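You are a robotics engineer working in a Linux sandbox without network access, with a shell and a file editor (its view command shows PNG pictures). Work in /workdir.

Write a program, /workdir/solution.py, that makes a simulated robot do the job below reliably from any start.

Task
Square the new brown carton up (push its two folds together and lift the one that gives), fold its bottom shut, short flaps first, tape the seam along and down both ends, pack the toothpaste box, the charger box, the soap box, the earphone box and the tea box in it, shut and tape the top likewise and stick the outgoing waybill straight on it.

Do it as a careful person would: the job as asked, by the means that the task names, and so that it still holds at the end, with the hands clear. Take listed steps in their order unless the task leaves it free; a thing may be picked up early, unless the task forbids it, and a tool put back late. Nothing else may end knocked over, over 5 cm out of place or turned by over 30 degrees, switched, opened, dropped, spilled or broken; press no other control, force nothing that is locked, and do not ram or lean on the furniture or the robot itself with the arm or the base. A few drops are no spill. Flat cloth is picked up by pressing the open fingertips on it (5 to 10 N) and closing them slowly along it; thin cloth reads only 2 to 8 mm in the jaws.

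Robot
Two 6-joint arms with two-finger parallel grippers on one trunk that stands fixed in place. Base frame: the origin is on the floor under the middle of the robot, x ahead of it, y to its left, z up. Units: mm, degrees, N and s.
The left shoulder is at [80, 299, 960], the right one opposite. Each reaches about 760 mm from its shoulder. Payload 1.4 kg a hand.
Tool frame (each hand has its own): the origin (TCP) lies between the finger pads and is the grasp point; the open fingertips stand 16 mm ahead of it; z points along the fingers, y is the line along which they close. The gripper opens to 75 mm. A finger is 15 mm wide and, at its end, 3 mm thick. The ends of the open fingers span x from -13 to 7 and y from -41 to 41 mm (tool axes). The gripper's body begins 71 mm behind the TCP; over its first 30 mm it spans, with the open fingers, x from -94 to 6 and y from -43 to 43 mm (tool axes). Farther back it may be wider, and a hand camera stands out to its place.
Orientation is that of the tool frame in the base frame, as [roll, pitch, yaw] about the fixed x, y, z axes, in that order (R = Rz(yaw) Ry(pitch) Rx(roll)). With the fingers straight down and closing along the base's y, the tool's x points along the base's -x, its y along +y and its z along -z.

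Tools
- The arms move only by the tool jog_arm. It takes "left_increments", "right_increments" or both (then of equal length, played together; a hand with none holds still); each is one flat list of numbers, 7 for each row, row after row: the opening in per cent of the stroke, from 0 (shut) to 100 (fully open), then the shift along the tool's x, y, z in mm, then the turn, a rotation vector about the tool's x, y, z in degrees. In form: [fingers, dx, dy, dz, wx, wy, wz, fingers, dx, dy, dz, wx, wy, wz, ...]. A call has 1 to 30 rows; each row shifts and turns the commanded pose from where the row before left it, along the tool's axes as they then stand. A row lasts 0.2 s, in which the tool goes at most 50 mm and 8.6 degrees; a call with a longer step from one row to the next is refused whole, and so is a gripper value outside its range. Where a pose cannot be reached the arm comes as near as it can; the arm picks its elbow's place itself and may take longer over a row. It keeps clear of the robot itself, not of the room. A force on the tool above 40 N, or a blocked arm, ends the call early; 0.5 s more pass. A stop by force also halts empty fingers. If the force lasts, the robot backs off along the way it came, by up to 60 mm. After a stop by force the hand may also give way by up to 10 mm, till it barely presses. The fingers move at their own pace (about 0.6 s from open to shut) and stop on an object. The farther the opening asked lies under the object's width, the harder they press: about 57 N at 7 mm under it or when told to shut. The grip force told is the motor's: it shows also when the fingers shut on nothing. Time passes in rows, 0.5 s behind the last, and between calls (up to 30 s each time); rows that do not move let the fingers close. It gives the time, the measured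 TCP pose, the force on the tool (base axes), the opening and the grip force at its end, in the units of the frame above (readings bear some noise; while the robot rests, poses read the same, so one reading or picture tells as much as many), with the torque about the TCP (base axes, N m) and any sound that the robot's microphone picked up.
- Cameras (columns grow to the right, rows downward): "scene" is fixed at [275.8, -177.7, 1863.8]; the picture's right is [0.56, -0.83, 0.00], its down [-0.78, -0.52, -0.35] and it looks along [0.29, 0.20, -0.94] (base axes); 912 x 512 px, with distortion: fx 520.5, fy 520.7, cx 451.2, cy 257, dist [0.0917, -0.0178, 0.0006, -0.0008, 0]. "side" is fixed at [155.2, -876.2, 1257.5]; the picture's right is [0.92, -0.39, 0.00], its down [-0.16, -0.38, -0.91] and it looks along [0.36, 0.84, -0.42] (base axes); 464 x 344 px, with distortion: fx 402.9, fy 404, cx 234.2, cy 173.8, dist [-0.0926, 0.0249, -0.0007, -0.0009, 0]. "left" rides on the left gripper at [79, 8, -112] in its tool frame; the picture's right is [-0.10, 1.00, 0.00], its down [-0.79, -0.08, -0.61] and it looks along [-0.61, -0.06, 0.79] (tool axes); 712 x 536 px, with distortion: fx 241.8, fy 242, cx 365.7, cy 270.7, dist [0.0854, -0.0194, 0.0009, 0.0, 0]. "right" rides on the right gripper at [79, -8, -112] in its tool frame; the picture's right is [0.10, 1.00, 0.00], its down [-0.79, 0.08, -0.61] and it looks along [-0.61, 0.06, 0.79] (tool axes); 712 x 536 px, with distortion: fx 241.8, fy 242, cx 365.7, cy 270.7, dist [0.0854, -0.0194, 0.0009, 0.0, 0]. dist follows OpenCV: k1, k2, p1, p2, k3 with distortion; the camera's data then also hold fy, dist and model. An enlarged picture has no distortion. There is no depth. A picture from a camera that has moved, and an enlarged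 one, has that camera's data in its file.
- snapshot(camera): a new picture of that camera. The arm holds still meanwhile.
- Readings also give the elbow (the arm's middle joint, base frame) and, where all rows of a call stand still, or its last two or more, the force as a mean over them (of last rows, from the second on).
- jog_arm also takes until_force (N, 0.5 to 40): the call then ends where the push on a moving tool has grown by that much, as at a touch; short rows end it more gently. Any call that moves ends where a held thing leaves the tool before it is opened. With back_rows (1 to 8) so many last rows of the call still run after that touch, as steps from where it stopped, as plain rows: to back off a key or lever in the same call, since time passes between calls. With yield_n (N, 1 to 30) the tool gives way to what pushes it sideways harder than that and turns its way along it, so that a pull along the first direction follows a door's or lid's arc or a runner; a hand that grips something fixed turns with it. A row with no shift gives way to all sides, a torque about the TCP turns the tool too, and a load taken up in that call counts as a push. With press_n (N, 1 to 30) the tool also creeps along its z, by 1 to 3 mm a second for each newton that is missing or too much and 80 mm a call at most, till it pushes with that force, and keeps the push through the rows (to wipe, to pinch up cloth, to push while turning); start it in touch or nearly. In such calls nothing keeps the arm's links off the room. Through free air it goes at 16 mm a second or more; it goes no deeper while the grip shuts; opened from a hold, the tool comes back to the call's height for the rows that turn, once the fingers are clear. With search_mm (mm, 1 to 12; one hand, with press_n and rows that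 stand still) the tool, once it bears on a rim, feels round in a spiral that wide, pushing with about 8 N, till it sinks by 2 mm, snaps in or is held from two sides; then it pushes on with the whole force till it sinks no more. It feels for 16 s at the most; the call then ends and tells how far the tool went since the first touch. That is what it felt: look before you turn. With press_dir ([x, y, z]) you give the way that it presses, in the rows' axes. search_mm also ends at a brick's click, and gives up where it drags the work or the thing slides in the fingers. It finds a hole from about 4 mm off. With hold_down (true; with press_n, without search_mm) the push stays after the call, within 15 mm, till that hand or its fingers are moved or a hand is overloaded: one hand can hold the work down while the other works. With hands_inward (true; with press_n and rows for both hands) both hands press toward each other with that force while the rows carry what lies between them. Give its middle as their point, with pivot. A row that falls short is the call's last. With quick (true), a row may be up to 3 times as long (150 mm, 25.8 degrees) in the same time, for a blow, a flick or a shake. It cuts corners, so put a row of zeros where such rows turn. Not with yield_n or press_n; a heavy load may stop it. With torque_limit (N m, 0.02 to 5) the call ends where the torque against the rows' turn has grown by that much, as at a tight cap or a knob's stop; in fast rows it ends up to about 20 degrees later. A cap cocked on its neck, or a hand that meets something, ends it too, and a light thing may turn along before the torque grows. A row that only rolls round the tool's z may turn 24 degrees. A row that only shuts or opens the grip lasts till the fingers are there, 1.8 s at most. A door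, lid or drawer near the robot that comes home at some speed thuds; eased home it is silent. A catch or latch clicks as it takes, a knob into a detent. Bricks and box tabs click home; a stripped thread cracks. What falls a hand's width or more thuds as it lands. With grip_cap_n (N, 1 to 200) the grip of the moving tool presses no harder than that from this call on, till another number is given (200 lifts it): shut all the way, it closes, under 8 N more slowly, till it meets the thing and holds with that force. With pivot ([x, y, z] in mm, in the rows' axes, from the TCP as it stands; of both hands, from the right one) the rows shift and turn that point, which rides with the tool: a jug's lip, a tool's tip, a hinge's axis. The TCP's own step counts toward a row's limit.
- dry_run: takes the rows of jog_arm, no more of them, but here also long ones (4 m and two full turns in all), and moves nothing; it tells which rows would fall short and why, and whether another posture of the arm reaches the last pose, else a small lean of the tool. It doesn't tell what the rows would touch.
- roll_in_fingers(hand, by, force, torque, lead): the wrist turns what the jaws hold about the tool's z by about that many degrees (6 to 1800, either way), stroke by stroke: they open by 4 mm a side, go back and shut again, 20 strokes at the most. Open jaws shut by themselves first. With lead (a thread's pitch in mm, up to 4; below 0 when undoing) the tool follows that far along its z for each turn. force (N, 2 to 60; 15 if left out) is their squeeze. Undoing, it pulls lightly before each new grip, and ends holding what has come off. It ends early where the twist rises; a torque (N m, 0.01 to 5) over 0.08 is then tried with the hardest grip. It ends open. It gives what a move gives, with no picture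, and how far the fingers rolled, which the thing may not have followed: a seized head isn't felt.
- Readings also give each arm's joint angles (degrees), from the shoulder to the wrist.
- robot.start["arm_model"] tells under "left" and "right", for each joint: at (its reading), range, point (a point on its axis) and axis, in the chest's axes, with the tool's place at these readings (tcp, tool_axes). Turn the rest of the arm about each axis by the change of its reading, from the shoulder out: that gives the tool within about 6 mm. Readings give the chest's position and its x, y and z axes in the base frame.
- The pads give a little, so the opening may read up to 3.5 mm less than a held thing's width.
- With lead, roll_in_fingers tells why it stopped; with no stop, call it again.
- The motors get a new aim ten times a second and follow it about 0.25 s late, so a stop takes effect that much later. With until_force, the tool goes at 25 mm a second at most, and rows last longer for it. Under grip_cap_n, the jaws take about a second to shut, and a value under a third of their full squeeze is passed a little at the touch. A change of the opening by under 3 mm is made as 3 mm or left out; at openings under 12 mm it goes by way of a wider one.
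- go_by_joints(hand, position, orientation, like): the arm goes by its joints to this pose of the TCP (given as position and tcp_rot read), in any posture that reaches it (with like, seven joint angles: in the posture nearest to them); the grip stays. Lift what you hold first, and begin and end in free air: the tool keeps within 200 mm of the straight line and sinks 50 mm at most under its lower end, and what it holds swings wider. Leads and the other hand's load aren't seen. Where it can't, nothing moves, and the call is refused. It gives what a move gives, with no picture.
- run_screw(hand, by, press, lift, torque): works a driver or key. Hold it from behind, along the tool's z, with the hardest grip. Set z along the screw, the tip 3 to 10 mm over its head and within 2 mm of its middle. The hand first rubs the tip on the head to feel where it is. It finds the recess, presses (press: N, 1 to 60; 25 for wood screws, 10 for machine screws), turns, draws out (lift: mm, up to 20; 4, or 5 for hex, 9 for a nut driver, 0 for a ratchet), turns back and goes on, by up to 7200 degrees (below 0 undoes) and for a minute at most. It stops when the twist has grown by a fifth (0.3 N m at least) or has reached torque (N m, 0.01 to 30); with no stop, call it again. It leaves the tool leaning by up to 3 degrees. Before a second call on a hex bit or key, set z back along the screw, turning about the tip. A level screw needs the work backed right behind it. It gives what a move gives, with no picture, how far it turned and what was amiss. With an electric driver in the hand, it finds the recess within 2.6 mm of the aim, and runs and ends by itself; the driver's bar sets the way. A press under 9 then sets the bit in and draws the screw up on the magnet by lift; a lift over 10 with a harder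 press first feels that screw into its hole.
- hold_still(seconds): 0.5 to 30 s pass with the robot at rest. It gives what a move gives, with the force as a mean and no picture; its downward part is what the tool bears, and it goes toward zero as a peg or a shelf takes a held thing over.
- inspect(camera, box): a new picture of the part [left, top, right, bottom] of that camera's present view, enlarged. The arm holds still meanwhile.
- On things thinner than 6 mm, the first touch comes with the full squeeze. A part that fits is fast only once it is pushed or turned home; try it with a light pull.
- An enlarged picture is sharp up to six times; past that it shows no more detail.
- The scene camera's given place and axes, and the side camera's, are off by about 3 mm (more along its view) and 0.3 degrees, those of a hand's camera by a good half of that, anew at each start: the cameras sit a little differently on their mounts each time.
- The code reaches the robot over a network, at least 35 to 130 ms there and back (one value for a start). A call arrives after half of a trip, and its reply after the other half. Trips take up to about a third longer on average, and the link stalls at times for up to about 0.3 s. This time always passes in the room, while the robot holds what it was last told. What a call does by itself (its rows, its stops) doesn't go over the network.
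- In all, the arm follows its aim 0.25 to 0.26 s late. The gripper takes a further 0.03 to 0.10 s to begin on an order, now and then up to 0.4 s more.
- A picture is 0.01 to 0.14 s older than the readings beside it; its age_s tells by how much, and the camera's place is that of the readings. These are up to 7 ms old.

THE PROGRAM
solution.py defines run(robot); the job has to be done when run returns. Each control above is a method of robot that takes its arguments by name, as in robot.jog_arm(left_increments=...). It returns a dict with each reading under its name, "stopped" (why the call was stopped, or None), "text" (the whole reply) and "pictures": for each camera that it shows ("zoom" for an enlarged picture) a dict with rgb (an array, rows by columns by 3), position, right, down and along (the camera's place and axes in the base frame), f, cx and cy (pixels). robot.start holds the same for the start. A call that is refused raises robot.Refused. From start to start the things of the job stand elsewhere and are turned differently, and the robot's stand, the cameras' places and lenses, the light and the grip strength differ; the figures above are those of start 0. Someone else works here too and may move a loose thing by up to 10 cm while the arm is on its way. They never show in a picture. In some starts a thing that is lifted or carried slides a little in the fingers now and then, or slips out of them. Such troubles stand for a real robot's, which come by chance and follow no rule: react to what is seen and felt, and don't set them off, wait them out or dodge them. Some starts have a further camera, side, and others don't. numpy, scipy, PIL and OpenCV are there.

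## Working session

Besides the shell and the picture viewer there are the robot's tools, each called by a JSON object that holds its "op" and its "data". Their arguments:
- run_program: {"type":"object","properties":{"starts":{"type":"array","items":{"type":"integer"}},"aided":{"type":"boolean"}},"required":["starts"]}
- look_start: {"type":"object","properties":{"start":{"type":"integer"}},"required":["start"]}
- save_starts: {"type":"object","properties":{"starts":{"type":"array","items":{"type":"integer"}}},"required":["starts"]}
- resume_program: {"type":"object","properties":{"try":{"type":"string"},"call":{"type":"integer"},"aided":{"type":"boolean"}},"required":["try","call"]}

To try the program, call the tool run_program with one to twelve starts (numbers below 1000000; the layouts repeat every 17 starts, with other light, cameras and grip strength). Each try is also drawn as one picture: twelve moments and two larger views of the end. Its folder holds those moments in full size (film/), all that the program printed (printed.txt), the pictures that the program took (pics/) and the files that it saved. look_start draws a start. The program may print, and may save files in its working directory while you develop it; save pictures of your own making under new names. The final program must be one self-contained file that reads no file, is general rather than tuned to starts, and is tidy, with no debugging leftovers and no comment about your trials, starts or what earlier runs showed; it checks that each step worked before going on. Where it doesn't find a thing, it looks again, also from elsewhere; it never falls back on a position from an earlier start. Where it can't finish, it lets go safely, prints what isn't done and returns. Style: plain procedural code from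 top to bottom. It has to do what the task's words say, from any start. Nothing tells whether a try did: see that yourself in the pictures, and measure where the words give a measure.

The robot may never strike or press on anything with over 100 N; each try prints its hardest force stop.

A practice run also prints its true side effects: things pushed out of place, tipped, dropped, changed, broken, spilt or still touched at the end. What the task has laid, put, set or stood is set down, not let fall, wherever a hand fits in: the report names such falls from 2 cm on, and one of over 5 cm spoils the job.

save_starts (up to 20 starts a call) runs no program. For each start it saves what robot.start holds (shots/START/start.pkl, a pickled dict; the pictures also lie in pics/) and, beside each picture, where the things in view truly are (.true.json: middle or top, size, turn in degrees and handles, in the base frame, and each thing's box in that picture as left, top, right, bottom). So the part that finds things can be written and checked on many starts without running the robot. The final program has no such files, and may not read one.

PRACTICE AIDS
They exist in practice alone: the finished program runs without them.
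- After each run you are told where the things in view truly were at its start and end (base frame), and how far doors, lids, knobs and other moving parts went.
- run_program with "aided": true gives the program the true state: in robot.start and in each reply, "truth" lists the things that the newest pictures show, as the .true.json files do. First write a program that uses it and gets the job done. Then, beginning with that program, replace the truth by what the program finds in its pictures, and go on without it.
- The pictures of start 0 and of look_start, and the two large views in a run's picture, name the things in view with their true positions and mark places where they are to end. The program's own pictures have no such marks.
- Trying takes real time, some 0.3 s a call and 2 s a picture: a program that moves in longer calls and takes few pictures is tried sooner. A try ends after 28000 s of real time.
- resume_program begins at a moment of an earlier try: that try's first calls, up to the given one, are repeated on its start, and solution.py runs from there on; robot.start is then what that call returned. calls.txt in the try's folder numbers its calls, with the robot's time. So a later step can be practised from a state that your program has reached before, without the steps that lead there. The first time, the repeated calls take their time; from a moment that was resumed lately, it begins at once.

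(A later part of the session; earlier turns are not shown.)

```bash
cd /workdir && cat src/c_carton.py src/c_room.py src/d_see.py
```

```text
# ---------------------------------------------------------------- the carton's model
# Its frame lies in its middle: x along the long walls, z towards the end that is being worked on.
# Walls and flaps are numbered short +x, short -x, long +y, long -y; flaps 4 to 7 are at the other end.

TABLE = 750.0
LENGTH, WIDTH, BOARD, FLAP = 220.0, 150.0, 3.5, 75.5
HALF_HEIGHT = (47.0, 47.0, 50.5, 50.5)
HALF_SPAN = (WIDTH / 2, WIDTH / 2, LENGTH / 2, LENGTH / 2)
LID = 54.0


def carton(T, corner=90.0, flaps=np.zeros(8)):
    return dict(pose=T, corner=corner, flaps=np.array(flaps, float))


def with_folds(box, flaps, fold):
    folds = box['flaps'].copy()
    folds[list(flaps)] = fold
    return {**box, 'flaps': folds}


def wall_frame(k, corner=90.0):
    """In the middle of a wall's inner face: x along the wall, y outward."""
    half_turn = pose(np.zeros(3), rot(Z, 180 * (k % 2)))
    if k < 2:
        return half_turn @ pose(LENGTH / 2 * X, rot(Z, corner - 180))
    return half_turn @ pose(rot(Z, corner) @ X * WIDTH / 2)


def flap_frame(k, fold, corner=90.0):
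    """In the middle of a flap's crease, on its inner face: x along the crease, y outward, z to its edge."""
    end = pose(np.zeros(3), rot(Y, 180 * (k // 4)))
    return wall_frame(k % 4, corner) @ end @ pose(HALF_HEIGHT[k % 4] * Z, rot(X, fold))


def panels(box):
    """The four walls and eight flaps, as blocks."""
    found = []
    for k in range(4):
        T = box['pose'] @ wall_frame(k, box['corner'])
        found.append((xf(T, Y * BOARD / 2), T[:3, :3], np.array([HALF_SPAN[k], BOARD / 2, HALF_HEIGHT[k]])))
    for k in range(8):
        T = box['pose'] @ flap_frame(k, box['flaps'][k], box['corner'])
        found.append((xf(T, [0, BOARD / 2, FLAP / 2]), T[:3, :3], np.array([HALF_SPAN[k % 4] - 2.5, BOARD / 2, FLAP / 2])))
    return found


CUBE = np.array([[i, j, k] for i in (-1, 1) for j in (-1, 1) for k in (-1, 1)], float)


def corners(blocks):
    return np.array([middle + (CUBE * half) @ turn.T for middle, turn, half in blocks])


def seam_heading(box):
    return heading(box['pose'][:3, 0])


def is_upright(box):
    return box['pose'][2, 2] > 0.9


def footprint(box):
    """The upright block that holds the whole carton."""
    turn = rot(Z, seam_heading(box))
    points = corners(panels(box)).reshape(-1, 3) @ turn
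    return turn @ (points.max(0) + points.min(0)) / 2, turn, np.ptp(points, axis=0) / 2


def set_down(box, spot, turn, lift=0.0):
    """The carton turned thus, with its middle over the spot and its lowest point `lift` over the table."""
    lowest = corners(panels({**box, 'pose': pose(np.zeros(3), turn)}))[..., 2].min()
    return {**box, 'pose': pose([spot[0], spot[1], TABLE + lift - lowest], turn)}


def on_face(frame, turn, at, tip):
    """The tool pose with this rotation whose fingertip rests on a panel's outer face, at its point (x, z)."""
    reach = np.abs(frame[:3, 1] @ turn) @ [7.5, 2.5, 0]
    return placed(xf(frame, [at[0], BOARD + reach, at[1]]), turn, tip)


# ---------------------------------------------------------------- the room

# A thing's parts: where they lie in its frame, their length, width and top, and their colour beside the table's.
SHAPES = {
    'toothpaste box': [dict(at=(0, 0), size=(145, 40, 34), colour=(-0.42, 0.06, -0.1))],
    'charger box': [dict(at=(0, 0), size=(75, 52, 34), colour=(0.14, 0.08, 0.25))],
    'soap box': [dict(at=(0, 0), size=(80, 52, 30), colour=(0.56, 0.24, -0.25))],
    'earphone box': [dict(at=(0, 0), size=(72, 50, 28), colour=(0.14, 0.09, -0.95))],
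    'tea box': [dict(at=(0, 0), size=(68, 50, 40), colour=(-0.25, -0.28, -0.25))],
    'gun': [dict(at=(0, 0), size=(130, 22, 43), colour=(-0.22, 0.46, -0.4)),
            dict(at=(124.5, 27.4), size=(108, 108, 52), colour=(0.58, -0.5, -0.25), round=True),
            dict(at=(124.5, 27.4), size=(76, 76, 54), colour=(-0.2, 0.45, -0.35), round=True)],
    'feeder': [dict(at=(0, 0), size=(105, 118, 75), colour=(0.1, 0.17, -0.95)),
               dict(at=(-36, 0), size=(94, 60, 75), colour=(0.14, 0.08, 0.2))],
}
GUN_HEAD = dict(at=(160, -18), size=(168, 60, 52))
BOXES = [name for name in SHAPES if name.endswith('box')]
WEIGHTS = {'gun': (3.3, (115, 10, 23)), **{name: (0.7, (0, 0, 17)) for name in BOXES}}
THINGS = {}
PARKED = {hand: pose([200, 300 * SIDE[hand], 1010], lean()) for hand in HANDS}
ROOM = [block([21, 0, 798], 0, [300, 900, 100]), block([6, 0, 813], 0, [300, 900, 100]), block([-50, 0, 1300], 0, [70, 70, 900]),
        block([60, 300, 920], 0, [100, 100, 160]), block([60, -300, 920], 0, [100, 100, 160]),
        block([700, 0, TABLE - 50], 0, [1100, 3000, 100])]
ANYTHING = block([700, 0, TABLE], 0, [1100, 3000, 156])


def bulk(name, T):
    """The blocks that a thing fills when it lies at T."""
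    parts = SHAPES[name][:2] + [GUN_HEAD] * (name == 'gun')
    return [(xf(T, [*part['at'], part['size'][2] / 2]), T[:3, :3], np.array(part['size']) / 2) for part in parts]


def surroundings(*but):
    """Everything that an arm has to keep clear of, but for the things named."""
    blocks = ROOM + STATE['walls'] + [part for name, T in THINGS.items() if name not in but for part in bulk(name, T)]
    return blocks if 'carton' in but else blocks + panels(STATE['carton'])


def apart(blocks, others):
    """How far upright blocks stay from other ones, seen from above; below zero where they overlap."""
    gaps = [1e3]
    for middle, turn, half in blocks:
        for other_middle, other_turn, other_half in others:
            ways = np.r_[turn.T[:2], other_turn.T[:2]]
            gaps.append((np.abs(ways @ (middle - other_middle)) - np.abs(ways @ turn) @ half - np.abs(ways @ other_turn) @ other_half).max())
    return min(gaps)


def room_for(blocks):
    return apart(blocks, [part for name, T in THINGS.items() for part in bulk(name, T)])


def choose(what, options, scores):
    """The best option; after a trouble, any one that is nearly as good."""
    scores = np.asarray(scores, float)
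    best = int(np.argmax(scores + 5 * np.random.random(len(scores)) * (scores > 0) * (STATE['retries'] > 0)))
    if 'enter' not in what: print(what, round(scores[best]), options[best] if np.ndim(options[best]) < 2 else best)
    if scores[best] < -2:
        fail(f'no room to {what}')
    return options[best]


def park(hand, opening=None):
    travel(hand, PARKED[hand], surroundings(), opening)


def back_off(hand):
    """Opens fingers that pinch something, and draws them back and up as far as the arm can."""
    if np.linalg.norm(xf(ARM[hand]['aim'], TIP) - xf(PARKED[hand], TIP)) < 30:
        return
    relax(hand)
    follow(12, **{hand: where(hand)})
    if ARM[hand]['held'] is None and finger_gap(hand) > 1:
        fingers(4, **{hand: min(100, finger_gap(hand) / 0.75 + 25)})
    for step in (lambda T: T @ shift(z=-35), lambda T: shift(z=25) @ T):
        T = eased(hand, step(ARM[hand]['aim']))
        if rate(hand, [[T]], ROOM + STATE['walls'], finger_gap(hand), None, other_arm(hand))[0] > 0:
            follow(10, **{hand: T})


def bring(poses, opening):
    """Takes both hands to their poses, first the one whose place is the freer."""
    first, second = sorted(poses, key=lambda hand: -clearance(hand, solve(hand, poses[hand]), [], 40, None, other_arm(hand))[0])
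    if clearance(first, solve(first, poses[first]), [], 40, None, other_arm(first))[0] < 15:
        park(second)
    for hand in (first, second):
        travel(hand, poses[hand], surroundings(), opening[hand] if isinstance(opening, dict) else opening)
    settle(*poses)


# ---------------------------------------------------------------- pictures

CAMERA_AT = np.array([79.0, 0, -112])
TABLE_GREEN = np.array([-0.19, -0.17])
SIGHT = unit(np.array([-0.26, 0, 1]))


def take_view(camera, picture):
    place = pose(picture['position'], np.array([picture['right'], picture['down'], picture['along']]).T)
    lens = np.array([[picture['f'], 0, picture['cx']], [0, picture.get('fy', picture['f']), picture['cy']], [0, 0, 1]])
    view = dict(camera=camera, rgb=picture['rgb'], lens=lens, dist=np.array(picture.get('dist', np.zeros(5)), float), place=place,
                arms=[as_obstacle(hand, joints(hand), finger_gap(hand), ARM[hand]['held']) for hand in HANDS if hand != camera])
    if camera in HANDS:
        view.update(q=joints(camera), gap=finger_gap(camera), place=inv(reading(camera)) @ place)
    return view


def look(camera, point=None, radius=200):
    """A new picture; enlarged about a point, if one is given."""
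    robot, whole = STATE['robot'], STATE['whole'].get(camera)
    if camera in HANDS:
        wait(0.6)
    if point is not None and whole is not None:
        whole = {**whole, 'q': joints(camera)} if camera in HANDS else whole
        size = np.array(whole['rgb'].shape[1::-1])
        half = radius * whole['lens'][0, 0] / np.linalg.norm(view_pose(whole)[:3, 3] - point) * size / size[1]
        middle = np.clip(project(whole, point)[0], half, size - half)
        if (half < size / 2).all():
            box = np.r_[middle - half, middle + half].astype(int).tolist()
            return take_view(camera, note(robot.inspect(camera=camera, box=box))['pictures']['zoom'])
    STATE['whole'][camera] = take_view(camera, note(robot.snapshot(camera=camera))['pictures'][camera])
    return STATE['whole'][camera]


def view_pose(view):
    if view['camera'] in HANDS:
        return tool_pose(view['camera'], view['q']) @ pose(ARM[view['camera']]['errors'][9:]) @ view['place']
    error = STATE['scene error']
    return pose(view['place'][:3, 3] + error[:3], from_vector(error[3:]) @ view['place'][:3, :3])


def project(view, points):
    """The pixels at which points are seen; far outside the picture for those that lie beside or behind the camera."""
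    x, y, z = xf(inv(view_pose(view)), np.reshape(points, (-1, 3))).T
    ahead = z > 0.5 * np.hypot(x, y)
    x, y = x / np.where(ahead, z, 1e9), y / np.where(ahead, z, 1e9)
    r, (k1, k2, p1, p2, _) = x * x + y * y, view['dist']
    grow = 1 + k1 * r + k2 * r * r
    flat = np.c_[x * grow + 2 * p1 * x * y + p2 * (r + 2 * x * x), y * grow + 2 * p2 * x * y + p1 * (r + 2 * y * y), np.ones(len(x))]
    return np.where(ahead[:, None], flat @ view['lens'][:2].T, -1e4)


def sight_lines(view, pixels):
    """The directions, in the camera's axes, in which these pixels look."""
    if len(pixels) == 0:
        return np.zeros((0, 3))
    flat = cv2.undistortPoints(np.array(pixels, float).reshape(-1, 1, 2), view['lens'], view['dist'])[:, 0]
    return unit(np.c_[flat, np.ones(len(flat))])


def on_plane(view, pixels, height):
    T = view_pose(view)
    rays = sight_lines(view, pixels) @ T[:3, :3].T
    return T[:3, 3] + rays * (height - T[2, 3]) / np.minimum(rays[:, 2:], -1e-3)


def sample(view, image, points, outside=0):
    """What an image that goes with this view shows at points in space, laid out in rows and columns."""
    pixels = project(view, points).reshape(points.shape[:2] + (2,)).astype('f4')
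    return cv2.remap(image.astype('f4'), pixels, None, cv2.INTER_LINEAR, borderValue=(outside,) * 3)


def grid(frame, xs, ys):
    return xf(frame, np.stack(np.meshgrid(xs, ys, [0.0], indexing='ij'), -1)[:, :, 0])


def tint(view):
    """For each pixel, how much redder, bluer and brighter it is than the table, as logarithms."""
    if 'tint' not in view:
        red, green, blue = np.log(cv2.GaussianBlur(view['rgb'].astype('f4'), (0, 0), 0.8) + 4).transpose(2, 0, 1)
        colour = np.dstack([red - green, blue - green, green])
        if view['camera'] not in STATE['table colour']:
            seen = sample(view, colour, grid(shift(z=TABLE), np.arange(330, 620, 6), np.arange(-500, 500, 6))).reshape(-1, 3)
            seen = seen[(seen[:, 2] > 3.9) & (np.abs(seen[:, :2] - TABLE_GREEN).max(1) < 0.14)]
            alike = (np.abs(seen[::8, None, :2] - seen[:, :2]).max(2) < 0.025)
            STATE['table colour'][view['camera']] = np.median(seen[alike[np.argmax(alike.sum(1))]], 0)
        view['tint'] = (colour - STATE['table colour'][view['camera']]).transpose(2, 0, 1)
    return view['tint']


def is_table(view, within=0.11):
    red, blue, light = tint(view)
    return (np.hypot(red, blue) < within) & (light > -1.1)


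def is_brown(view):
    red, blue, light = tint(view)
    return (red > 0.18) & (blue < -0.08) & (np.abs(red - blue - 0.58) < 0.25) & (light > -1.6)


def grow(mask, by):
    """Widens a mask by so many pixels, or narrows it."""
    disc = cv2.getStructuringElement(cv2.MORPH_ELLIPSE, (2 * abs(by) + 1,) * 2)
    return (cv2.dilate if by > 0 else cv2.erode)(mask.astype('u1'), disc) > 0


def patches(mask, least):
    """The connected parts of a mask that have at least so many pixels, the largest first."""
    _, labels, stats, _ = cv2.connectedComponentsWithStats(mask.astype('u1'), connectivity=4)
    return [labels == k for k in 1 + np.argsort(-stats[1:, 4]) if stats[k, 4] >= least]


def outline(view, inside, thing, most=160):
    """Sight lines along the border of `inside`, where it runs between the thing and the bare table."""
    table = np.any(patches(grow(is_table(view), -1), inside.size / 100) + [np.zeros_like(inside)], 0)
    border = grow(inside, 1) & ~grow(inside, -1) & grow(table, 4) & grow(thing, 3)
    pixels = np.argwhere(border)[:, ::-1]
    return view, sight_lines(view, np.random.default_rng(0).permutation(pixels)[:most])


def ray_gaps(outlines, blocks):
    """By how much each sight line misses the blocks; below zero, how deep it runs through them."""
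    places = [view_pose(view) for view, _ in outlines]
    origins = np.concatenate([np.tile(T[:3, 3], (len(lines), 1)) for T, (_, lines) in zip(places, outlines)])
    rays = np.concatenate([lines @ T[:3, :3].T for T, (_, lines) in zip(places, outlines)])
    middles, turns, halves = map(np.array, zip(*blocks))
    along, one, two = rays @ turns, [1, 2, 0], [2, 0, 1]
    reach = halves[:, None, one] * np.abs(along[..., two]) + halves[:, None, two] * np.abs(along[..., one])
    gaps = np.abs(np.cross((origins - middles[:, None]) @ turns, along)) - reach
    return (gaps / np.sqrt(np.maximum(1 - along ** 2, 1e-6))).max(2).min(0)


def fit(gaps, guess, leeway, scales=(12, 4, 1.5)):
    """The values near the guess that make the gaps small, outliers aside, and the gaps that remain."""
    guess, leeway = np.array(guess, float), np.array(leeway, float)

    def errors(change, scale):
        miss = gaps(guess + change * leeway) / scale
        return np.r_[np.sign(miss) * np.sqrt(np.log1p(miss ** 2)) / 3, change]

    change = np.zeros(len(guess))
    for scale in scales:
        change = least_squares(errors, change, args=(scale,), ftol=1e-3, xtol=1e-3, max_nfev=15).x
    return guess + change * leeway, gaps(guess + change * leeway)


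def viewpoints(hand, target, distances, blocks):
    """Hand poses, and their postures, that show the target from these distances."""
    turns = [lean(towards, tilt, towards - yaw) for towards in range(-180, 180, 30) for tilt in range(0, 61, 15)
             for yaw in range(-90, 91, 30) if tilt or not towards]
    poses = np.array([placed(target - distance * turn @ SIGHT, turn, CAMERA_AT) for turn in turns for distance in distances])
    poses = poses[(margin(posture(hand, poses)) > 10) & (poses[:, 0] @ np.r_[CAMERA_AT, 1] > min(target[0] - 90, 230))]
    if len(poses):
        poses = poses[clearance(hand, posture(hand, poses), blocks, 75, ARM[hand]['held'], other_arm(hand)) > 30]
    return poses, posture(hand, poses)
```

```bash
cd /workdir && cat src/e_find.py
```

```text
# ---------------------------------------------------------------- finding the things

def flat_carton(x, y, seam):
    return set_down(carton(np.eye(4), 2.0), (x, y), rot(Z, seam) @ rot(X, -90))


def carton_outline(view, box, leeway):
    """The outline of the brown patches that lie where the carton is expected."""
    expected = np.zeros(view['rgb'].shape[:2], 'u1')
    things = [part for name, T in THINGS.items() for part in bulk(name, T)]
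    for blocks, wider, value in ((panels(box), leeway, 1), (things, 8, 0)):
        for middle, turn, half in blocks:
            pixels = project(view, middle + (CUBE * (half + wider)) @ turn.T)
            if (pixels[:, 0] > -1e4).all():
                cv2.fillConvexPoly(expected, cv2.convexHull(pixels.astype('i4')), value)
    return outline(view, tint(view)[0] - tint(view)[1] > 0.28, is_brown(view) & (expected & beside_arms(view) > 0))


def spot_flat_carton(view):
    """Where the large brown sheet lies, and the heading of its length."""
    points = grid(shift(z=TABLE + 8), np.arange(100, 800, 4), np.arange(-450, 450, 4))
    brown = grow(grow(grow(sample(view, is_brown(view), points) > 0.5, 2), -14), 12)
    for patch in patches(brown, 2500)[:1]:
        (x, y), (a, b), angle = cv2.minAreaRect(points[patch][:, :2].astype('f4'))
        spot = [x, y, (angle + 45) % 90 + 45]
        seen = [carton_outline(view, flat_carton(*spot), 50)]
        spot, gaps = fit(lambda p: ray_gaps(seen, panels(flat_carton(*p))), spot, [50, 50, 10], (25, 8, 3))
        if (np.abs(gaps) < 4).sum() > 70:
            return spot
    return None


def fit_carton(box, views, flaps, corner, leeway):
    """The carton near this one that best explains its outline in these views, and the share of the outline that it explains."""
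    tilt = rot(Z, -seam_heading(box)) @ box['pose'][:3, :3]
    seen = [carton_outline(view, box, leeway + 30) for view in views]
    if len(seen[-1][1]) < 40:
        return 0, box

    def model(values):
        return set_down(with_folds({**box, 'corner': values[3]}, flaps, values[4:]), values[:2], rot(Z, values[2]) @ tilt)

    here, (view, lines) = box['pose'][:3, 3], seen[-1]
    rays, eye = lines @ view_pose(view)[:3, :3].T, view_pose(view)[:3, 3]
    there = np.percentile(eye + rays * (here[2] - eye[2]) / rays[:, 2:], (5, 95), axis=0).mean(0)
    best = 0, box
    for spot, turn in [(here, 0), (there, 0), (there, leeway / 3), (there, -leeway / 3)] + [(here + leeway * way, 0) for way in (X, Y, -X, -Y)]:
        if best[0] < 0.86:
            guess = np.r_[spot[:2], seam_heading(box) + turn, box['corner'], box['flaps'][list(flaps)]]
            values, gaps = fit(lambda p: ray_gaps(seen, panels(model(p))), guess,
                               np.r_[leeway, leeway, leeway / 3, corner, [15] * len(flaps)], (20, 7, 2.5))
            best = max(best, (np.mean(np.abs(gaps) < 3), model(values)), key=lambda found: found[0])
    return best


def find_carton(flaps=(), corner=1.0, leeway=30):
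    """Corrects the carton's place, its corner angle and these flaps.

    While they do not fit its outline, it looks from elsewhere too, and considers the other ways in which it may have come to lie.
    """
    middle = STATE['carton']['pose'][:3, 3]
    for attempt, hands in enumerate(((), (), ('left',), HANDS)):
        views = []
        for hand in hands:
            views += look_from(hand, middle, (380, 420, 460), surroundings() + [block(middle, 0, [420, 420, 260])], attempt)
            park(hand)
        views.append(look('scene', middle, 280 + 30 * attempt))
        share, box = max((fit_carton(box, views, flaps, corner, leeway + 35 * attempt)
                          for box in [STATE['carton']] + STATE['otherwise'] * (attempt > 0)), key=lambda found: found[0])
        print('  found', box['pose'][:2, 3].round(), round(seam_heading(box), 1), round(box['corner'], 1), box['flaps'].round(), round(share, 2))
        if share > 0.8 - 0.07 * attempt:
            STATE.update(carton=box, otherwise=[])
            return
    fail('the carton is not to be seen as it should stand')


def carton_moved():
    """Tells whether the carton's outline has left its known place; if so, finds it again with the arms away."""
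    box = STATE['carton']
    seen = carton_outline(look('scene', box['pose'][:3, 3], 280), box, 110)
    print('  outline', len(seen[1]), np.mean(np.abs(ray_gaps([seen], panels(box))) < 6).round(2) if len(seen[1]) else 0)
    if len(seen[1]) < 25 or np.mean(np.abs(ray_gaps([seen], panels(box))) < 6) > 0.6:
        return False
    print('again, moved')
    for hand in HANDS:
        back_off(hand)
        park(hand)
    find_carton(leeway=80)
    return True


def beside_arms(view):
    """The pixels that no arm covers."""
    clear = np.ones(view['rgb'].shape[:2], 'u1')
    for middles, radii in view['arms']:
        sizes = (radii + 10) * view['lens'][0, 0] / np.linalg.norm(middles - view_pose(view)[:3, 3], axis=1)
        for pixel, size in zip(project(view, middles).astype(int).tolist(), sizes):
            cv2.circle(clear, pixel, int(size), 0, -1)
    return clear


def unhidden(view, points):
    """How much a view counts at each point: nothing where an arm is in the way, little where it looks askew."""
    T = view_pose(view)
    rays = unit(points - T[:3, 3])
    weight = sample(view, beside_arms(view), points) * rays[..., 2] ** 4
    if view['camera'] in HANDS:
        x, y, z = np.moveaxis(rays @ (T @ inv(view['place']))[:3, :3], -1, 0)
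        between = (np.abs(y) < (view['gap'] / 2 - 6) / 160 * np.hypot(x, z)) & (x > -1.3 * z)
        weight *= (x > -0.55 * z) | (np.abs(y) > (view['gap'] / 2 + 24) / 72 * np.abs(x)) | between
    else:
        weight *= points[..., 0] > 190
    return weight


def likeness(views, points, colour):
    """How much the views agree that this colour is seen at each point."""
    total, weights = 0, 0.05
    for view in views:
        weight = unhidden(view, points)
        seen = cv2.GaussianBlur(sample(view, tint(view).transpose(1, 2, 0), points), (0, 0), 1.2)
        spread = np.array([0.07, 0.06, 0.45]) + 0.3 * np.abs(colour)
        total, weights = total + weight * np.exp(-(((seen - colour) / spread) ** 2).sum(2) / 2), weights + weight
    return total / weights


def covers(part, points, margin=0):
    x, y = np.moveaxis(np.abs(points[..., :2] - part['at']), -1, 0)
    length, width = np.array(part['size'][:2]) / 2 + margin
    return np.hypot(x, y) < length if part.get('round') else (x < length) & (y < width)


def colour_matches(name, views, middle, reach, yaws):
    """The free places, each with its likeliest headings, where a thing's colours are seen best with bare table round them, and how well."""
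    parts = SHAPES[name]
    span = 4 * (max(abs(part['at'][0]) + part['size'][0] // 2 for part in parts) // 4 + 7)
    xs, ys = (np.arange(m - r - span, m + r + span, 4.0) for m, r in zip(middle, reach))
    maps = [likeness(views, grid(shift(z=TABLE + part['size'][2]), xs, ys), part['colour']) for part in parts]
    maps.append(likeness(views, grid(shift(z=TABLE + 15), xs, ys), np.zeros(3)))
    points = grid(shift(z=TABLE + 30), xs, ys)
    shown = 1 - 0.05 / (0.05 + sum(unhidden(view, points) for view in views))
    free = (np.abs(points[..., :2] - middle) <= reach).all(2)
    free &= np.linalg.norm(points - JOINTS[HANDS[name not in BOXES]][0][0], axis=2) < 740
    for taken, turn, half in STATE['walls'] + [part for other, T in THINGS.items() if other != name for part in bulk(other, T)]:
        free &= (np.abs((points - taken) @ turn) > half + 12).any(2)
    scores = []
    for yaw in yaws:
        local = grid(pose(np.zeros(3), rot(Z, -yaw)), *[np.arange(-span, span + 1, 4)] * 2)
        masks = [covers(part, local, -4) & ~np.any([covers(top, local) for top in parts[k + 1:]] + [local[..., 2] > 0], 0)
                 for k, part in enumerate(parts)]
        masks.append(np.any([covers(part, local, 24) for part in parts], 0) & ~np.any([covers(part, local, 8) for part in parts], 0))
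        means = [cv2.filter2D(image, -1, mask / mask.sum()) / (cv2.filter2D(shown, -1, mask / mask.sum()) + 0.1) ** 0.75
                 for image, mask in zip(maps, masks)]
        scores.append(free * np.prod(np.maximum(means, 0), 0) ** (1 / len(means)))
    scores, found = np.array(scores).reshape(len(yaws), -1), []
    points = points.reshape(-1, 3) - 30 * Z
    for _ in range(3):
        near = np.linalg.norm(points - points[np.argmax(scores.max(0))], axis=1) < 50
        there = scores * near
        found += [(there[k].max(), pose(points[np.argmax(there[k])], rot(Z, yaws[k]))) for k in np.argsort(-there.max(1))[:6]]
        scores -= there
    return found


def rim(part):
    """Points along the edge of a part's top, and the directions that lead outward there."""
    length, width, height = part['size']
    if part.get('round'):
        outward = np.array([rot(Z, angle) @ X for angle in range(0, 360, 10)])
        points = outward * length / 2
    else:
        sides = [(s * X, Y, length, width) for s in (-1, 1)] + [(s * Y, X, width, length) for s in (-1, 1)]
        outward = np.repeat([side[0] for side in sides], 12, 0)
        points = np.array([out * far / 2 + t * along * wide for out, along, far, wide in sides for t in np.linspace(-0.44, 0.44, 12)])
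    return points + [*part['at'], height], outward


NUDGES = [np.array([pose([step * x, step * y, 0], rot(Z, turn * w)) for x in range(-reach, reach + 1) for y in range(-reach, reach + 1) for w in range(-3, 4)])
          for step, turn, reach in ((2.5, 2.5, 6), (1.2, 1.2, 3), (0.5, 0.5, 3))]


def sharpen(parts, T, views):
    """Shifts and turns a pose until the edges of the parts' tops lie on edges in the pictures. Tells also how well they do."""
    points, outward = map(np.concatenate, zip(*map(rim, parts)))
    weights = np.array([unhidden(view, xf(T, points)[None])[0] for view in views])
    weights *= weights.mean(1, keepdims=True) ** 2
    weights /= weights.sum(0) + 0.1 * weights.max() + 1e-9
    shown = weights.sum(0).reshape(-1, 12).mean(1)
    for nudges, across in zip(NUDGES, (2.4, 1.6, 1.2)):
        tries = T @ nudges
        sides = [(points + s * across * outward) @ tries[:, :3, :3].transpose(0, 2, 1) + tries[:, None, :3, 3] for s in (-1, 1)]
        edges = np.zeros(sides[0].shape[:2])
        for view, weight in zip(views, weights):
            if weight.mean() > 0.05:
                inside, outside = (sample(view, tint(view).transpose(1, 2, 0), side) for side in sides)
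                edges += np.tanh(np.linalg.norm((inside - outside) * [6, 6, 2.5], axis=2)) * weight
        scores = np.sqrt(edges.reshape(len(tries), -1, 12).mean(2) * shown).mean(1) ** 2 / (shown.mean() + 0.05) ** 1.6
        T = tries[np.argmax(scores)]
    return scores.max(), T


def search(name, views, middle, reach, yaws):
    """The pose at which a thing's colours and edges are seen best, and how well."""
    matches = colour_matches(name, views, middle, reach, yaws)
    found = [(colour, *sharpen(SHAPES[name], T, views)) for colour, T in matches if colour >= 0.6 * matches[0][0]]
    colour, edges, T = max(found, key=lambda match: match[0] * match[1] ** 2)
    STATE['parts'] = colour, edges
    return np.sqrt(colour * edges), T


def search_table(name, views):
    return search(name, views, (STATE['front'] + 270, 0), (300, 620), range(-90, 90, 12) if name in BOXES else range(-120, 121, 12))


def unknown_things(near):
    """What the arms keep clear of while they do not know what stands on the table."""
    return ROOM + [ANYTHING, block([near + 500, 0, TABLE], 0, [500, 3000, 560]),
                   block([500, 650, 1000], 0, [1500, 300, 1000]), block([100, 500, 1021], 0, [300, 110, 50])]


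def calibrate(views, spot):
    """Finds the errors of the arms and of the scene camera with which all views agree on the flat carton."""
    def gaps(values):
        STATE['scene error'], ARM['left']['errors'], ARM['right']['errors'] = np.split(values[3:], [6, 18])
        return ray_gaps(seen, panels(flat_carton(*values[:3])))

    start = np.r_[spot, np.zeros(30)]
    leeway = np.r_[30, 30, 5, [3] * 3, [0.3] * 3, ([1.0] * 6 + [2.5] * 3 + [2, 2, 3]) * 2]
    seen = [carton_outline(view, flat_carton(*spot), 45) for view in views]
    values, left = fit(gaps, start, leeway, (25, 8, 3, 1.5))
    if np.median(np.abs(left)) > 3:
        fail('the cameras do not agree on where the carton lies')
    for hand in HANDS:
        ARM[hand]['aim'] = tool_pose(hand, ARM[hand]['q'])
    return values[:3]


def find_room(views):
    """Finds the table's front edge, the wall with the door on the left, and the card that stands behind the carton."""
    xs, ys = np.arange(100, 1100, 4), np.arange(-500, 700, 4)
    points = grid(shift(z=TABLE), xs, ys)
    bare = likeness(views, points, np.zeros(3)) > 0.3
    front = xs[np.argmax(bare.sum(1) > 40)]
    left = ys[::-1][np.argmax(bare[(xs > front) & (xs < front + 600)].sum(0)[::-1] > 25)]
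    STATE.update(front=front, left=left)
    STATE['walls'] = [block([500, left + 150, 1000], 0, [1500, 300, 1000]), block([front - 130, left, 1021], 0, [260, 120, 50])]
    x, y = STATE['carton']['pose'][:2, 3]
    solid = grow(grow(~bare & (points[..., 0] > x + 200) & (np.abs(points[..., 1] - y) < 420), -12), 12)
    foot = np.c_[xs[np.argmax(solid, 0)], ys][solid.any(0)]
    near, slope = np.median(foot[np.abs(foot[:, 1] - y) < 100, 0]), 0
    (near, slope), gaps = fit(lambda p: foot[:, 0] - p[0] - p[1] * (foot[:, 1] - y), [near, slope], [100, 0.3], (20, 6))
    foot = foot[np.abs(gaps) < 15]
    card = pose(np.r_[(foot[0] + foot[-1]) / 2, TABLE], rot(Z, -np.degrees(np.arctan(slope))) @ rot(Y, 30))
    STATE['walls'].append((xf(card, [50, 0, 170]), card[:3, :3], np.array([50, np.linalg.norm(foot[-1] - foot[0]) / 2 + 10, 170])))


def tour(hand, middle, blocks):
    """Pictures of the flat carton from postures that differ as much as they can."""
    poses, q = viewpoints(hand, middle, (280, 330, 400), blocks)
    chosen = [int(np.argmax(margin(q)))]
    for _ in range(6):
        chosen.append(int(np.argmax(np.linalg.norm((q[:, None] - q[chosen]) * [2, 1.5, 1.5, 1, 1, 0.6], axis=2).min(1))))
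    views = []
    for k in sorted(chosen, key=lambda k: q[k, 5]):
        travel(hand, poses[k], blocks)
        views.append(look(hand))
    return views


def look_from(hand, target, distances, blocks, choice=0):
    """A picture of the target from as straight above as the arm easily gets, or from a lesser choice of place."""
    poses, q = viewpoints(hand, target, distances, blocks)
    if len(poses) == 0:
        return []
    steep = -(poses[:, :3, :3] @ SIGHT)[:, 2]
    order = np.argsort(np.abs(q - ARM[hand]['q']).max(1) / 300 - steep - np.minimum(margin(q), 25) / 200)
    travel(hand, poses[order[7 * choice % len(order)]], blocks)
    return [look(hand)]


def look_round(views, blocks):
    """Adds pictures from the hands of those parts of the table that the arms hid from the scene camera."""
    points = grid(shift(z=TABLE + 35), STATE['front'] + np.arange(-20, 460, 10), np.arange(-540, STATE['left'] - 30, 10))
    tried = np.zeros(points.shape[:2], bool)
    for _ in range(7):
        unseen = (np.max([unhidden(view, points) for view in views], 0) < 0.5) & ~tried
        depth = cv2.distanceTransform(np.pad(unseen, 1).astype('u1'), cv2.DIST_L2, 3)[1:-1, 1:-1]
        if depth.max() < 2.9:
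            break
        target = points.reshape(-1, 3)[np.argmax(depth)]
        tried |= np.linalg.norm(points - target, axis=2) < 50
        views += look_from(HANDS[int(target[1] < 0)], target, (340, 290), blocks + [ANYTHING])


def survey():
    """Calibrates arms and cameras on the flat carton, and finds everything on the table."""
    for hand in HANDS:
        travel(hand, PARKED[hand], unknown_things(330), 100)
    for _ in range(3):
        whole = look('scene')
        spot = spot_flat_carton(whole)
        if spot is not None:
            break
    else:
        fail('the flat carton is not to be seen')
    blocks, middle = unknown_things(spot[0]), np.r_[spot[:2], TABLE]
    close, wide = [look('scene', middle, 240)], [whole]
    for hand in HANDS:
        close += tour(hand, middle, blocks)
        travel(hand, PARKED[hand], blocks)
    STATE['carton'] = flat_carton(*calibrate(close, spot))
    find_room(wide + close)
    look_round(wide, ROOM + STATE['walls'])
    find_room(wide + close)
    scores = {}
    for name in sorted(SHAPES, key=lambda name: name == 'charger box'):
        scores[name], THINGS[name] = search_table(name, wide)
    print('survey', *[round(score, 2) for score in scores.values()])
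    for name in SHAPES:
        if scores[name] < 0.5:
            find_thing(name, HANDS[name not in BOXES])
    for hand in HANDS:
        park(hand)
```

```bash
cd /workdir && cat src/g_open.py
```

```text
# ---------------------------------------------------------------- handling the carton

def left_fold():
    """On the table under the lying carton's left fold: y points along the long walls, away from the carton."""
    box = STATE['carton']
    return pose(box['pose'][:3, 3] * [1, 1, 0] + TABLE * Z, rot(Z, seam_heading(box) - 90)) @ shift(0, (LENGTH + WIDTH * cos(box['corner'])) / 2)


def at_left_fold(F, pitch, aside, slide, up, roll=35):
    return F @ placed([aside, -slide, up], rot(Y, -pitch) @ rot(X, -roll) @ lean(), TIP - 3 * Y)


def site_of(box):
    return np.r_[box['pose'][:2, 3], seam_heading(box)]


def drag_carton(site, span):
    """Slides the carton to a site under two fingertips, which press on its top this far from its middle."""
    box = STATE['carton']
    top = corners(panels(box))[..., 2].max() - 1
    stations = 2 + int(np.abs(site - site_of(box)) @ [1, 1, 2] / 60)
    frames = [pose([*at[:2], top], rot(Z, at[2] - 90)) for at in np.linspace(site_of(box), site, stations)]
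    options = [(inward, tilt, ahead) for inward in (0, 30, 60) for tilt in (0, 10, 20, 30, 40) for ahead in (-30, 0, 30)]
    ways, other = {}, None
    for hand in HANDS:
        tries = np.array([[placed(xf(F, [ahead, span * SIDE[hand], 0]), lean(-inward * SIDE[hand], tilt), TIP) for F in frames]
                          for inward, tilt, ahead in options])
        scores = rate(hand, np.concatenate([shift(z=25) @ tries[:, :1], tries], 1), surroundings('carton'), 0)
        ways[hand] = choose('press on the carton', tries, np.minimum(scores, 20) + [sin(o[0]) * o[1] / 4 - abs(o[2]) / 10 for o in options])
    bring({hand: shift(z=25) @ ways[hand][0] for hand in HANDS}, 0)
    if carton_moved():
        return drag_carton(site, span)
    follow(10, **{hand: [way[0], (way[0], -8 * Z)] for hand, way in ways.items()})
    for k in range(1, stations):
        follow(10, **{hand: (way[k], 2.5 * unit(way[k][:3, 3] - way[k - 1][:3, 3]) - 8 * Z) for hand, way in ways.items()})
        for hand in HANDS:
            trim(hand, Z, 0.7, turning=False)
        report('dragged')
    for hand in HANDS:
        relax(hand)
    follow(10, **{hand: [way[-1], lifted(hand, 45, way[-1])] for hand, way in ways.items()})
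    STATE['carton'] = moved(box, site, 1, 0, 0)


def move_carton(site, span, within=40):
    """Drags the carton until it stands at the site. It turns less than the fingertips do."""
    for _ in range(4):
        off = site - site_of(STATE['carton'])
        if np.abs(off) @ [1, 1, 3] < within:
            return
        drag_carton(site + off * [0, 0, 0.2], span)
        withdraw()
    fail('the carton does not slide')


def flat_site():
    return np.array([max(375, STATE['front'] + 90), 10, 90])


def working_room():
    """The part of the table that the carton and the left hand at its fold need."""
    x, y, _ = flat_site()
    return [block([x + 15, y, TABLE], 0, [310, 400, 10]), block([x, y + 190, TABLE], 0, [130, 150, 10])]


def slide_flat_carton():
    """Slides the flat carton to where both arms are strong, square to the robot."""
    now, best = site_of(STATE['carton']), flat_site()
    sites = [best + [x, y, seam] for x in range(-10, 61, 10) for y in range(-30, 61, 10) for seam in (-5, 0, 5)]

    def sheet(site):
        return [block([*site[:2], TABLE], site[2], [374, 252, 10])]

    site = choose('lay the carton', sites, [50 + min(20, room_for(sheet(site))) + min(0, room_for(sheet((site + now) / 2)))
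                                            - np.abs(site - best) @ [0.4, 0.2, 1] for site in sites])
    move_carton(site, 115, 32)


def push_folds_together(force, roll):
    """Squeezes the flat carton between the shut fingers and lifts it until it gives."""
    F = left_fold()
    along, free = F[:3, 1], surroundings('carton')

    def right_at(pitch, aside, slide, angle, up=0):
        place = [aside, -slide - LENGTH - 3 - WIDTH * cos(angle), 140 * sin(angle) + up]
        return F @ placed(place, rot(Y, -pitch) @ rot(X, 3 + angle / 6) @ lean(), TIP + 3 * Y)

    options = [(pitch, aside) for pitch in (0, 8, 16, 24, 32) for aside in (0, -15, 15)]
    cost = np.array([pitch / 4 + abs(aside) / 5 for pitch, aside in options])
    low = choose('reach the left fold', options, np.minimum(15, rate(
        'left', [[at_left_fold(F, *o, slide, 0) for slide in (-10, 60)] for o in options], free, 0) + 12) - cost + 12)
    high = choose('reach the right fold', options, np.minimum(15, rate(
        'right', [[right_at(*o, 8, 0), right_at(*o, 60, 100)] for o in options], free, 0) + 6) - cost + 12)

    def left(slide, up, push=None, down=0):
        T = at_left_fold(F, *low, slide, up + table['left'], roll)
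        return T if push is None else (T, -push * along - down * Z)

    def right(slide, angle, up, push=None, down=0):
        T = right_at(*high, slide, angle, up + table['right'])
        return T if push is None else (T, push * along - down * Z)

    def width():
        return (xf(where('left'), TIP) - xf(where('right'), TIP)) @ along

    table = {'left': 0, 'right': 0}
    bring({'left': left(-22, 22), 'right': right(20, 0, 22)}, 0)
    if carton_moved():
        return
    table = touch_down(left=left(-22, 0), right=right(20, 0, 0))
    follow(6, left=[left(-22, 3), left(-8, 3), left(-8, 3, 0, 4), left(0, 3, 6, 4)],
           right=[right(20, 0, 2), right(7, 0, 2), right(7, 0, 0, 0, 3), right(0, 0, 0, 6, 4)])
    gave = False
    if off_aim('left')[2] < 5.5:
        follow(10, left=left(0, 3, force, 4), right=right(0, 0, 0, min(force, 17), 0.6 * force))
    if off_aim('left')[2] < 9 and off_aim('left') @ along > -28:
        flat = width()
        follow(6, left=left(0, 28, force), right=right(0, 0, 0, min(force, 17), 0.6 * force))
        report('left up')
        if off_aim('left') @ along > -35:
            follow(8, left=[left(0, 28, force), left(0, 8, 15)], right=[right(0, 6, 6, min(force, 18)), right(0, 22, 4, 15)])
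            report('right up %.0f' % (flat - width()))
            gave = flat - width() > 8
    STATE['otherwise'] = [STATE['carton'], set_down({**STATE['carton'], 'corner': 45}, xf(F, [0, -60 - (LENGTH + WIDTH * cos(45)) / 2, 0]), STATE['carton']['pose'][:3, :3])]
    if gave:
        stations = [(32, 10), (45, 7), (62, 6), (80, 5), (95, 5)]
        follow(10, left=[left(0, 4, push, 1) for _, push in stations], right=[right(0, angle, 0, push) for angle, push in stations])
        follow(12, left=[left(0, 16, 5), left(60, 16, 5)], right=[right(0, 95, 0, 5), right(60, 95, 0, 5)])
        report('open')
        follow(12, left=[left(60, 16, 2), left(55, 16), left(40, 20), left(20, 45)],
               right=[right(60, 75, 0, 2), right(60, 55, 0), right(60, 30, 0), right(85, 30, 45)])
        STATE['carton'] = STATE['otherwise'][1]
    else:
        print('again push')
        follow(10, left=[left(0, 3, 4, 2), left(-15, 20)], right=[right(0, 0, 0, 4, 2), right(15, 0, 20)])
    withdraw(corner=30)


def bend_past_square():
    """Takes the raised fold between the open fingers and bends the walls well past square, since they spring back."""
    F, box = left_fold(), STATE['carton']
    along, free, corner = F[:3, 1], surroundings('carton'), box['corner']

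    def right_at(pitch, angle, up=0, back=0):
        place = [0, -back - LENGTH - 3 - WIDTH * cos(angle), 138 * sin(angle) - 1 + up]
        return F @ placed(place, rot(Y, -pitch) @ rot(X, 24) @ lean(), TIP - 20 * Y)

    pitches = [0, 8, 16, 24, 32]
    low = choose('reach the left fold', pitches, rate('left', [[at_left_fold(F, p, 0, -12, 0)] for p in pitches], free, 0) + 10)
    high = choose('reach the right fold', pitches, rate('right', [[right_at(p, a) for a in (corner, 90, 135)] for p in pitches], free, 40))
    bring({'left': at_left_fold(F, low, 0, -24, 22), 'right': right_at(high, corner, 30, 10)}, {'left': 0, 'right': 53})
    if carton_moved():
        return
    table = touch_down(left=at_left_fold(F, low, 0, -24, 0))['left']
    follow(10, left=[at_left_fold(F, low, 0, slide, table + 4) for slide in (-24, -8)], right=right_at(high, corner, 0, 8))
    STATE['otherwise'] = [box]
    follow(10, left=[(at_left_fold(F, low, 0, 0, table + 3), -4 * along - 3 * Z)],
           right=[(right_at(high, angle), 3 * along - np.clip(angle - 55, 0, 42) / 6 * Z) for angle in np.linspace(corner, 100, 4)])
    report('square')
    follow(20, left=[at_left_fold(F, low, 0, -20, 8), at_left_fold(F, low, 0, -70, 70)])
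    STATE['carton'] = set_down({**box, 'corner': 125}, xf(F, [0, -70, 0]), box['pose'][:3, :3])
    park('left')
    follow(10, right=[(right_at(high, angle), -3 * Z) for angle in (110, 120, 130, 138)])
    report('over')
    wait(10)
    follow(10, right=[right_at(high, angle, 5) for angle in (125, 110, 95, 80)] + [right_at(high, 80, 50)])
    STATE['carton'] = set_down({**box, 'corner': 85}, xf(F, [0, -116, 0]), box['pose'][:3, :3])
    withdraw(corner=15)


def square_up():
    for force, roll in ((21, 38), (23, 35), (23, 41), (26, 38), (26, 32), (28, 40), (28, 35), (26, 36)):
        if STATE['carton']['corner'] < 20:
            slide_flat_carton()
            push_folds_together(force, roll)
        if 20 <= STATE['carton']['corner'] < 72:
            bend_past_square()
        if STATE['carton']['corner'] >= 72:
            return
    fail('the carton does not open')


def work_site():
    """Where the carton is folded and taped, and its heading: there the arms need not cross while the gun goes round it."""
    return np.array([max(405, STATE['front'] + 95), -50, 141])


def moved(box, site, share, roll, lift):
    """The carton when it has gone this share of the way to a site, rolled about its length and lifted."""
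    now = site_of(box)
    x, y, seam = now + (site - now) * share
    return set_down(box, (x, y), rot(Z, seam) @ rot(X, roll) @ rot(Z, -now[2]) @ box['pose'][:3, :3], lift)


def stand_up(last_bend):
    """Pinches the upper flap of the lying carton and stands it up at the work site. Bending the flap in eases a high reach."""
    box, site = STATE['carton'], work_site()
    if is_upright(box):
        return
    way = [moved(box, site, *step) for step in ((0, 0, 0), (0, 12, 6), (0.2, 25, 22), (0.5, 45, 26))]
    standing = moved(box, site, 1, 90, 0)
    edge = pose(xf(standing['pose'], [0, WIDTH / 2, 0]) * [1, 1, 0] + TABLE * Z, rot(Z, site[2]))
    way += [{**box, 'pose': edge @ pose(lift * Z, rot(X, -tilt)) @ inv(edge) @ standing['pose']} for tilt, lift in ((18, 20), (18, 0), (10, 0), (3, 0))]
    bends = (-16, -6, 0, 0, 0, 0, last_bend / 2, last_bend)

    def pinching(slant, flip, aside):
        grip = pose([aside, BOARD / 2, 52], rot(Y, slant) @ axes(-Z, flip * Y))
        poses = [b['pose'] @ flap_frame(3, bend, b['corner']) @ grip for b, bend in zip(way, bends)]
        poses[0][:3, 3] = (box['pose'] @ flap_frame(3, box['flaps'][3], box['corner']) @ grip)[:3, 3]
        return [poses[0] @ shift(z=-60)] + poses + [pose(poses[-1][:3, 3] + 62 * Z, rot(edge[:3, 0], -12) @ poses[-1][:3, :3])]

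    options = [(slant, flip, aside) for slant in range(-15, 61, 15) for flip in (1, -1) for aside in (-75, -50, -25, 0)]
    scores = rate('right', [pinching(*o) for o in options], surroundings('carton'), 37)
    poses = pinching(*choose('pinch the flap', options, np.minimum(scores, 20) + [o[2] / 15 for o in options]))
    travel('right', poses[0], surroundings(), 50)
    settle('right')
    if carton_moved():
        return stand_up(last_bend)
    follow(15, right=poses[1])
    fingers(5, right=0)
    report('pinched %.1f' % finger_gap('right'))
    check_pinch('right')
    STATE['otherwise'] = [box, standing]
    follow(12, 4, right=poses[2:6])
    report('up')
    settle('right', within=4)
    follow(8, 3, right=poses[6:9])
    report('down')
    fingers(4, right=25)
    follow(15, openings={'right': 70}, right=poses[9])
    STATE['carton'] = standing
    withdraw(corner=4)
    if not is_upright(STATE['carton']):
        fail('the carton does not stand')


def lay_down():
    """Squeezes the standing carton between two fingertips and tips it away from the robot, on to its side.

    The tips hold only while they stand nearly square to the walls, so they keep their slant and spin as the carton rolls.
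    """
    box = STATE['carton']
    C = box['pose']
    rolls = (0, 12, 26, 42, 58, 74, 88)
    way = [moved(box, site_of(box), 0, roll, 5 * sin(2 * roll))['pose'] for roll in rolls]
    ways, pushes = {}, {}
    for k, hand in enumerate(HANDS):
        spot = xf(wall_frame(k, box['corner']), [-50 * SIDE[hand], BOARD + 2, -24])
        pushes[hand] = -(C @ wall_frame(k, box['corner']))[:3, 1]
        slants = [cos(15) * pushes[hand] + sin(15) * C[:3, :3] @ [0, -sin(pitch), -cos(pitch)] for pitch in range(20, 101, 10)]
        tries = np.array([[placed(xf(T, spot), axes(along, rot(C[:3, 0], spin + roll) @ Z), TIP) for roll, T in zip(rolls, way)]
                          for along in slants for spin in range(0, 360, 15)])
        ends = pose(-30 * pushes[hand]) @ tries[:, [0, -1]]
        ways[hand] = choose('take the carton by its ends', tries, overall(*(rate(hand, poses, surroundings('carton'), 0) for poses in (tries, ends))))

    def holding(k, inward, force=0):
        return {hand: (pose(inward * pushes[hand]) @ ways[hand][k], force * pushes[hand]) for hand in HANDS}

    bring({hand: T for hand, (T, _) in holding(0, -25).items()}, 0)
    if carton_moved():
        return lay_down()
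    report('near')
    STATE['otherwise'] = [box, moved(box, site_of(box), 0, 90, 0)]
    follow(6, **holding(0, 2))
    follow(8, **holding(0, 4, 9))
    report('squeezed')
    for k in range(1, len(rolls)):
        follow(10, 4, **holding(k, 4, 9))
        for hand in HANDS:
            trim(hand, pushes[hand], 0.5, turning=False)
        report('rolled')
    for hand in HANDS:
        relax(hand)
    follow(8, **holding(-1, 0))
    follow(12, **holding(-1, -30))
    STATE['carton'] = STATE['otherwise'][1]
    withdraw()


def lay_on_side():
    """Lays the carton down with its open end towards the robot; from then on that is the end that is worked on."""
    if is_upright(STATE['carton']):
        move_carton(np.array([max(430, STATE['front'] + 115), 0, 90]), 80)
        lay_down()
    box = STATE['carton']
    if is_upright(box):
        fail('the carton does not tip over')
    STATE['carton'] = carton(box['pose'] @ pose(np.zeros(3), rot(X, 180)), 180 - box['corner'], box['flaps'][[4, 5, 7, 6, 0, 1, 3, 2]])
    STATE['flipped'] = True
```

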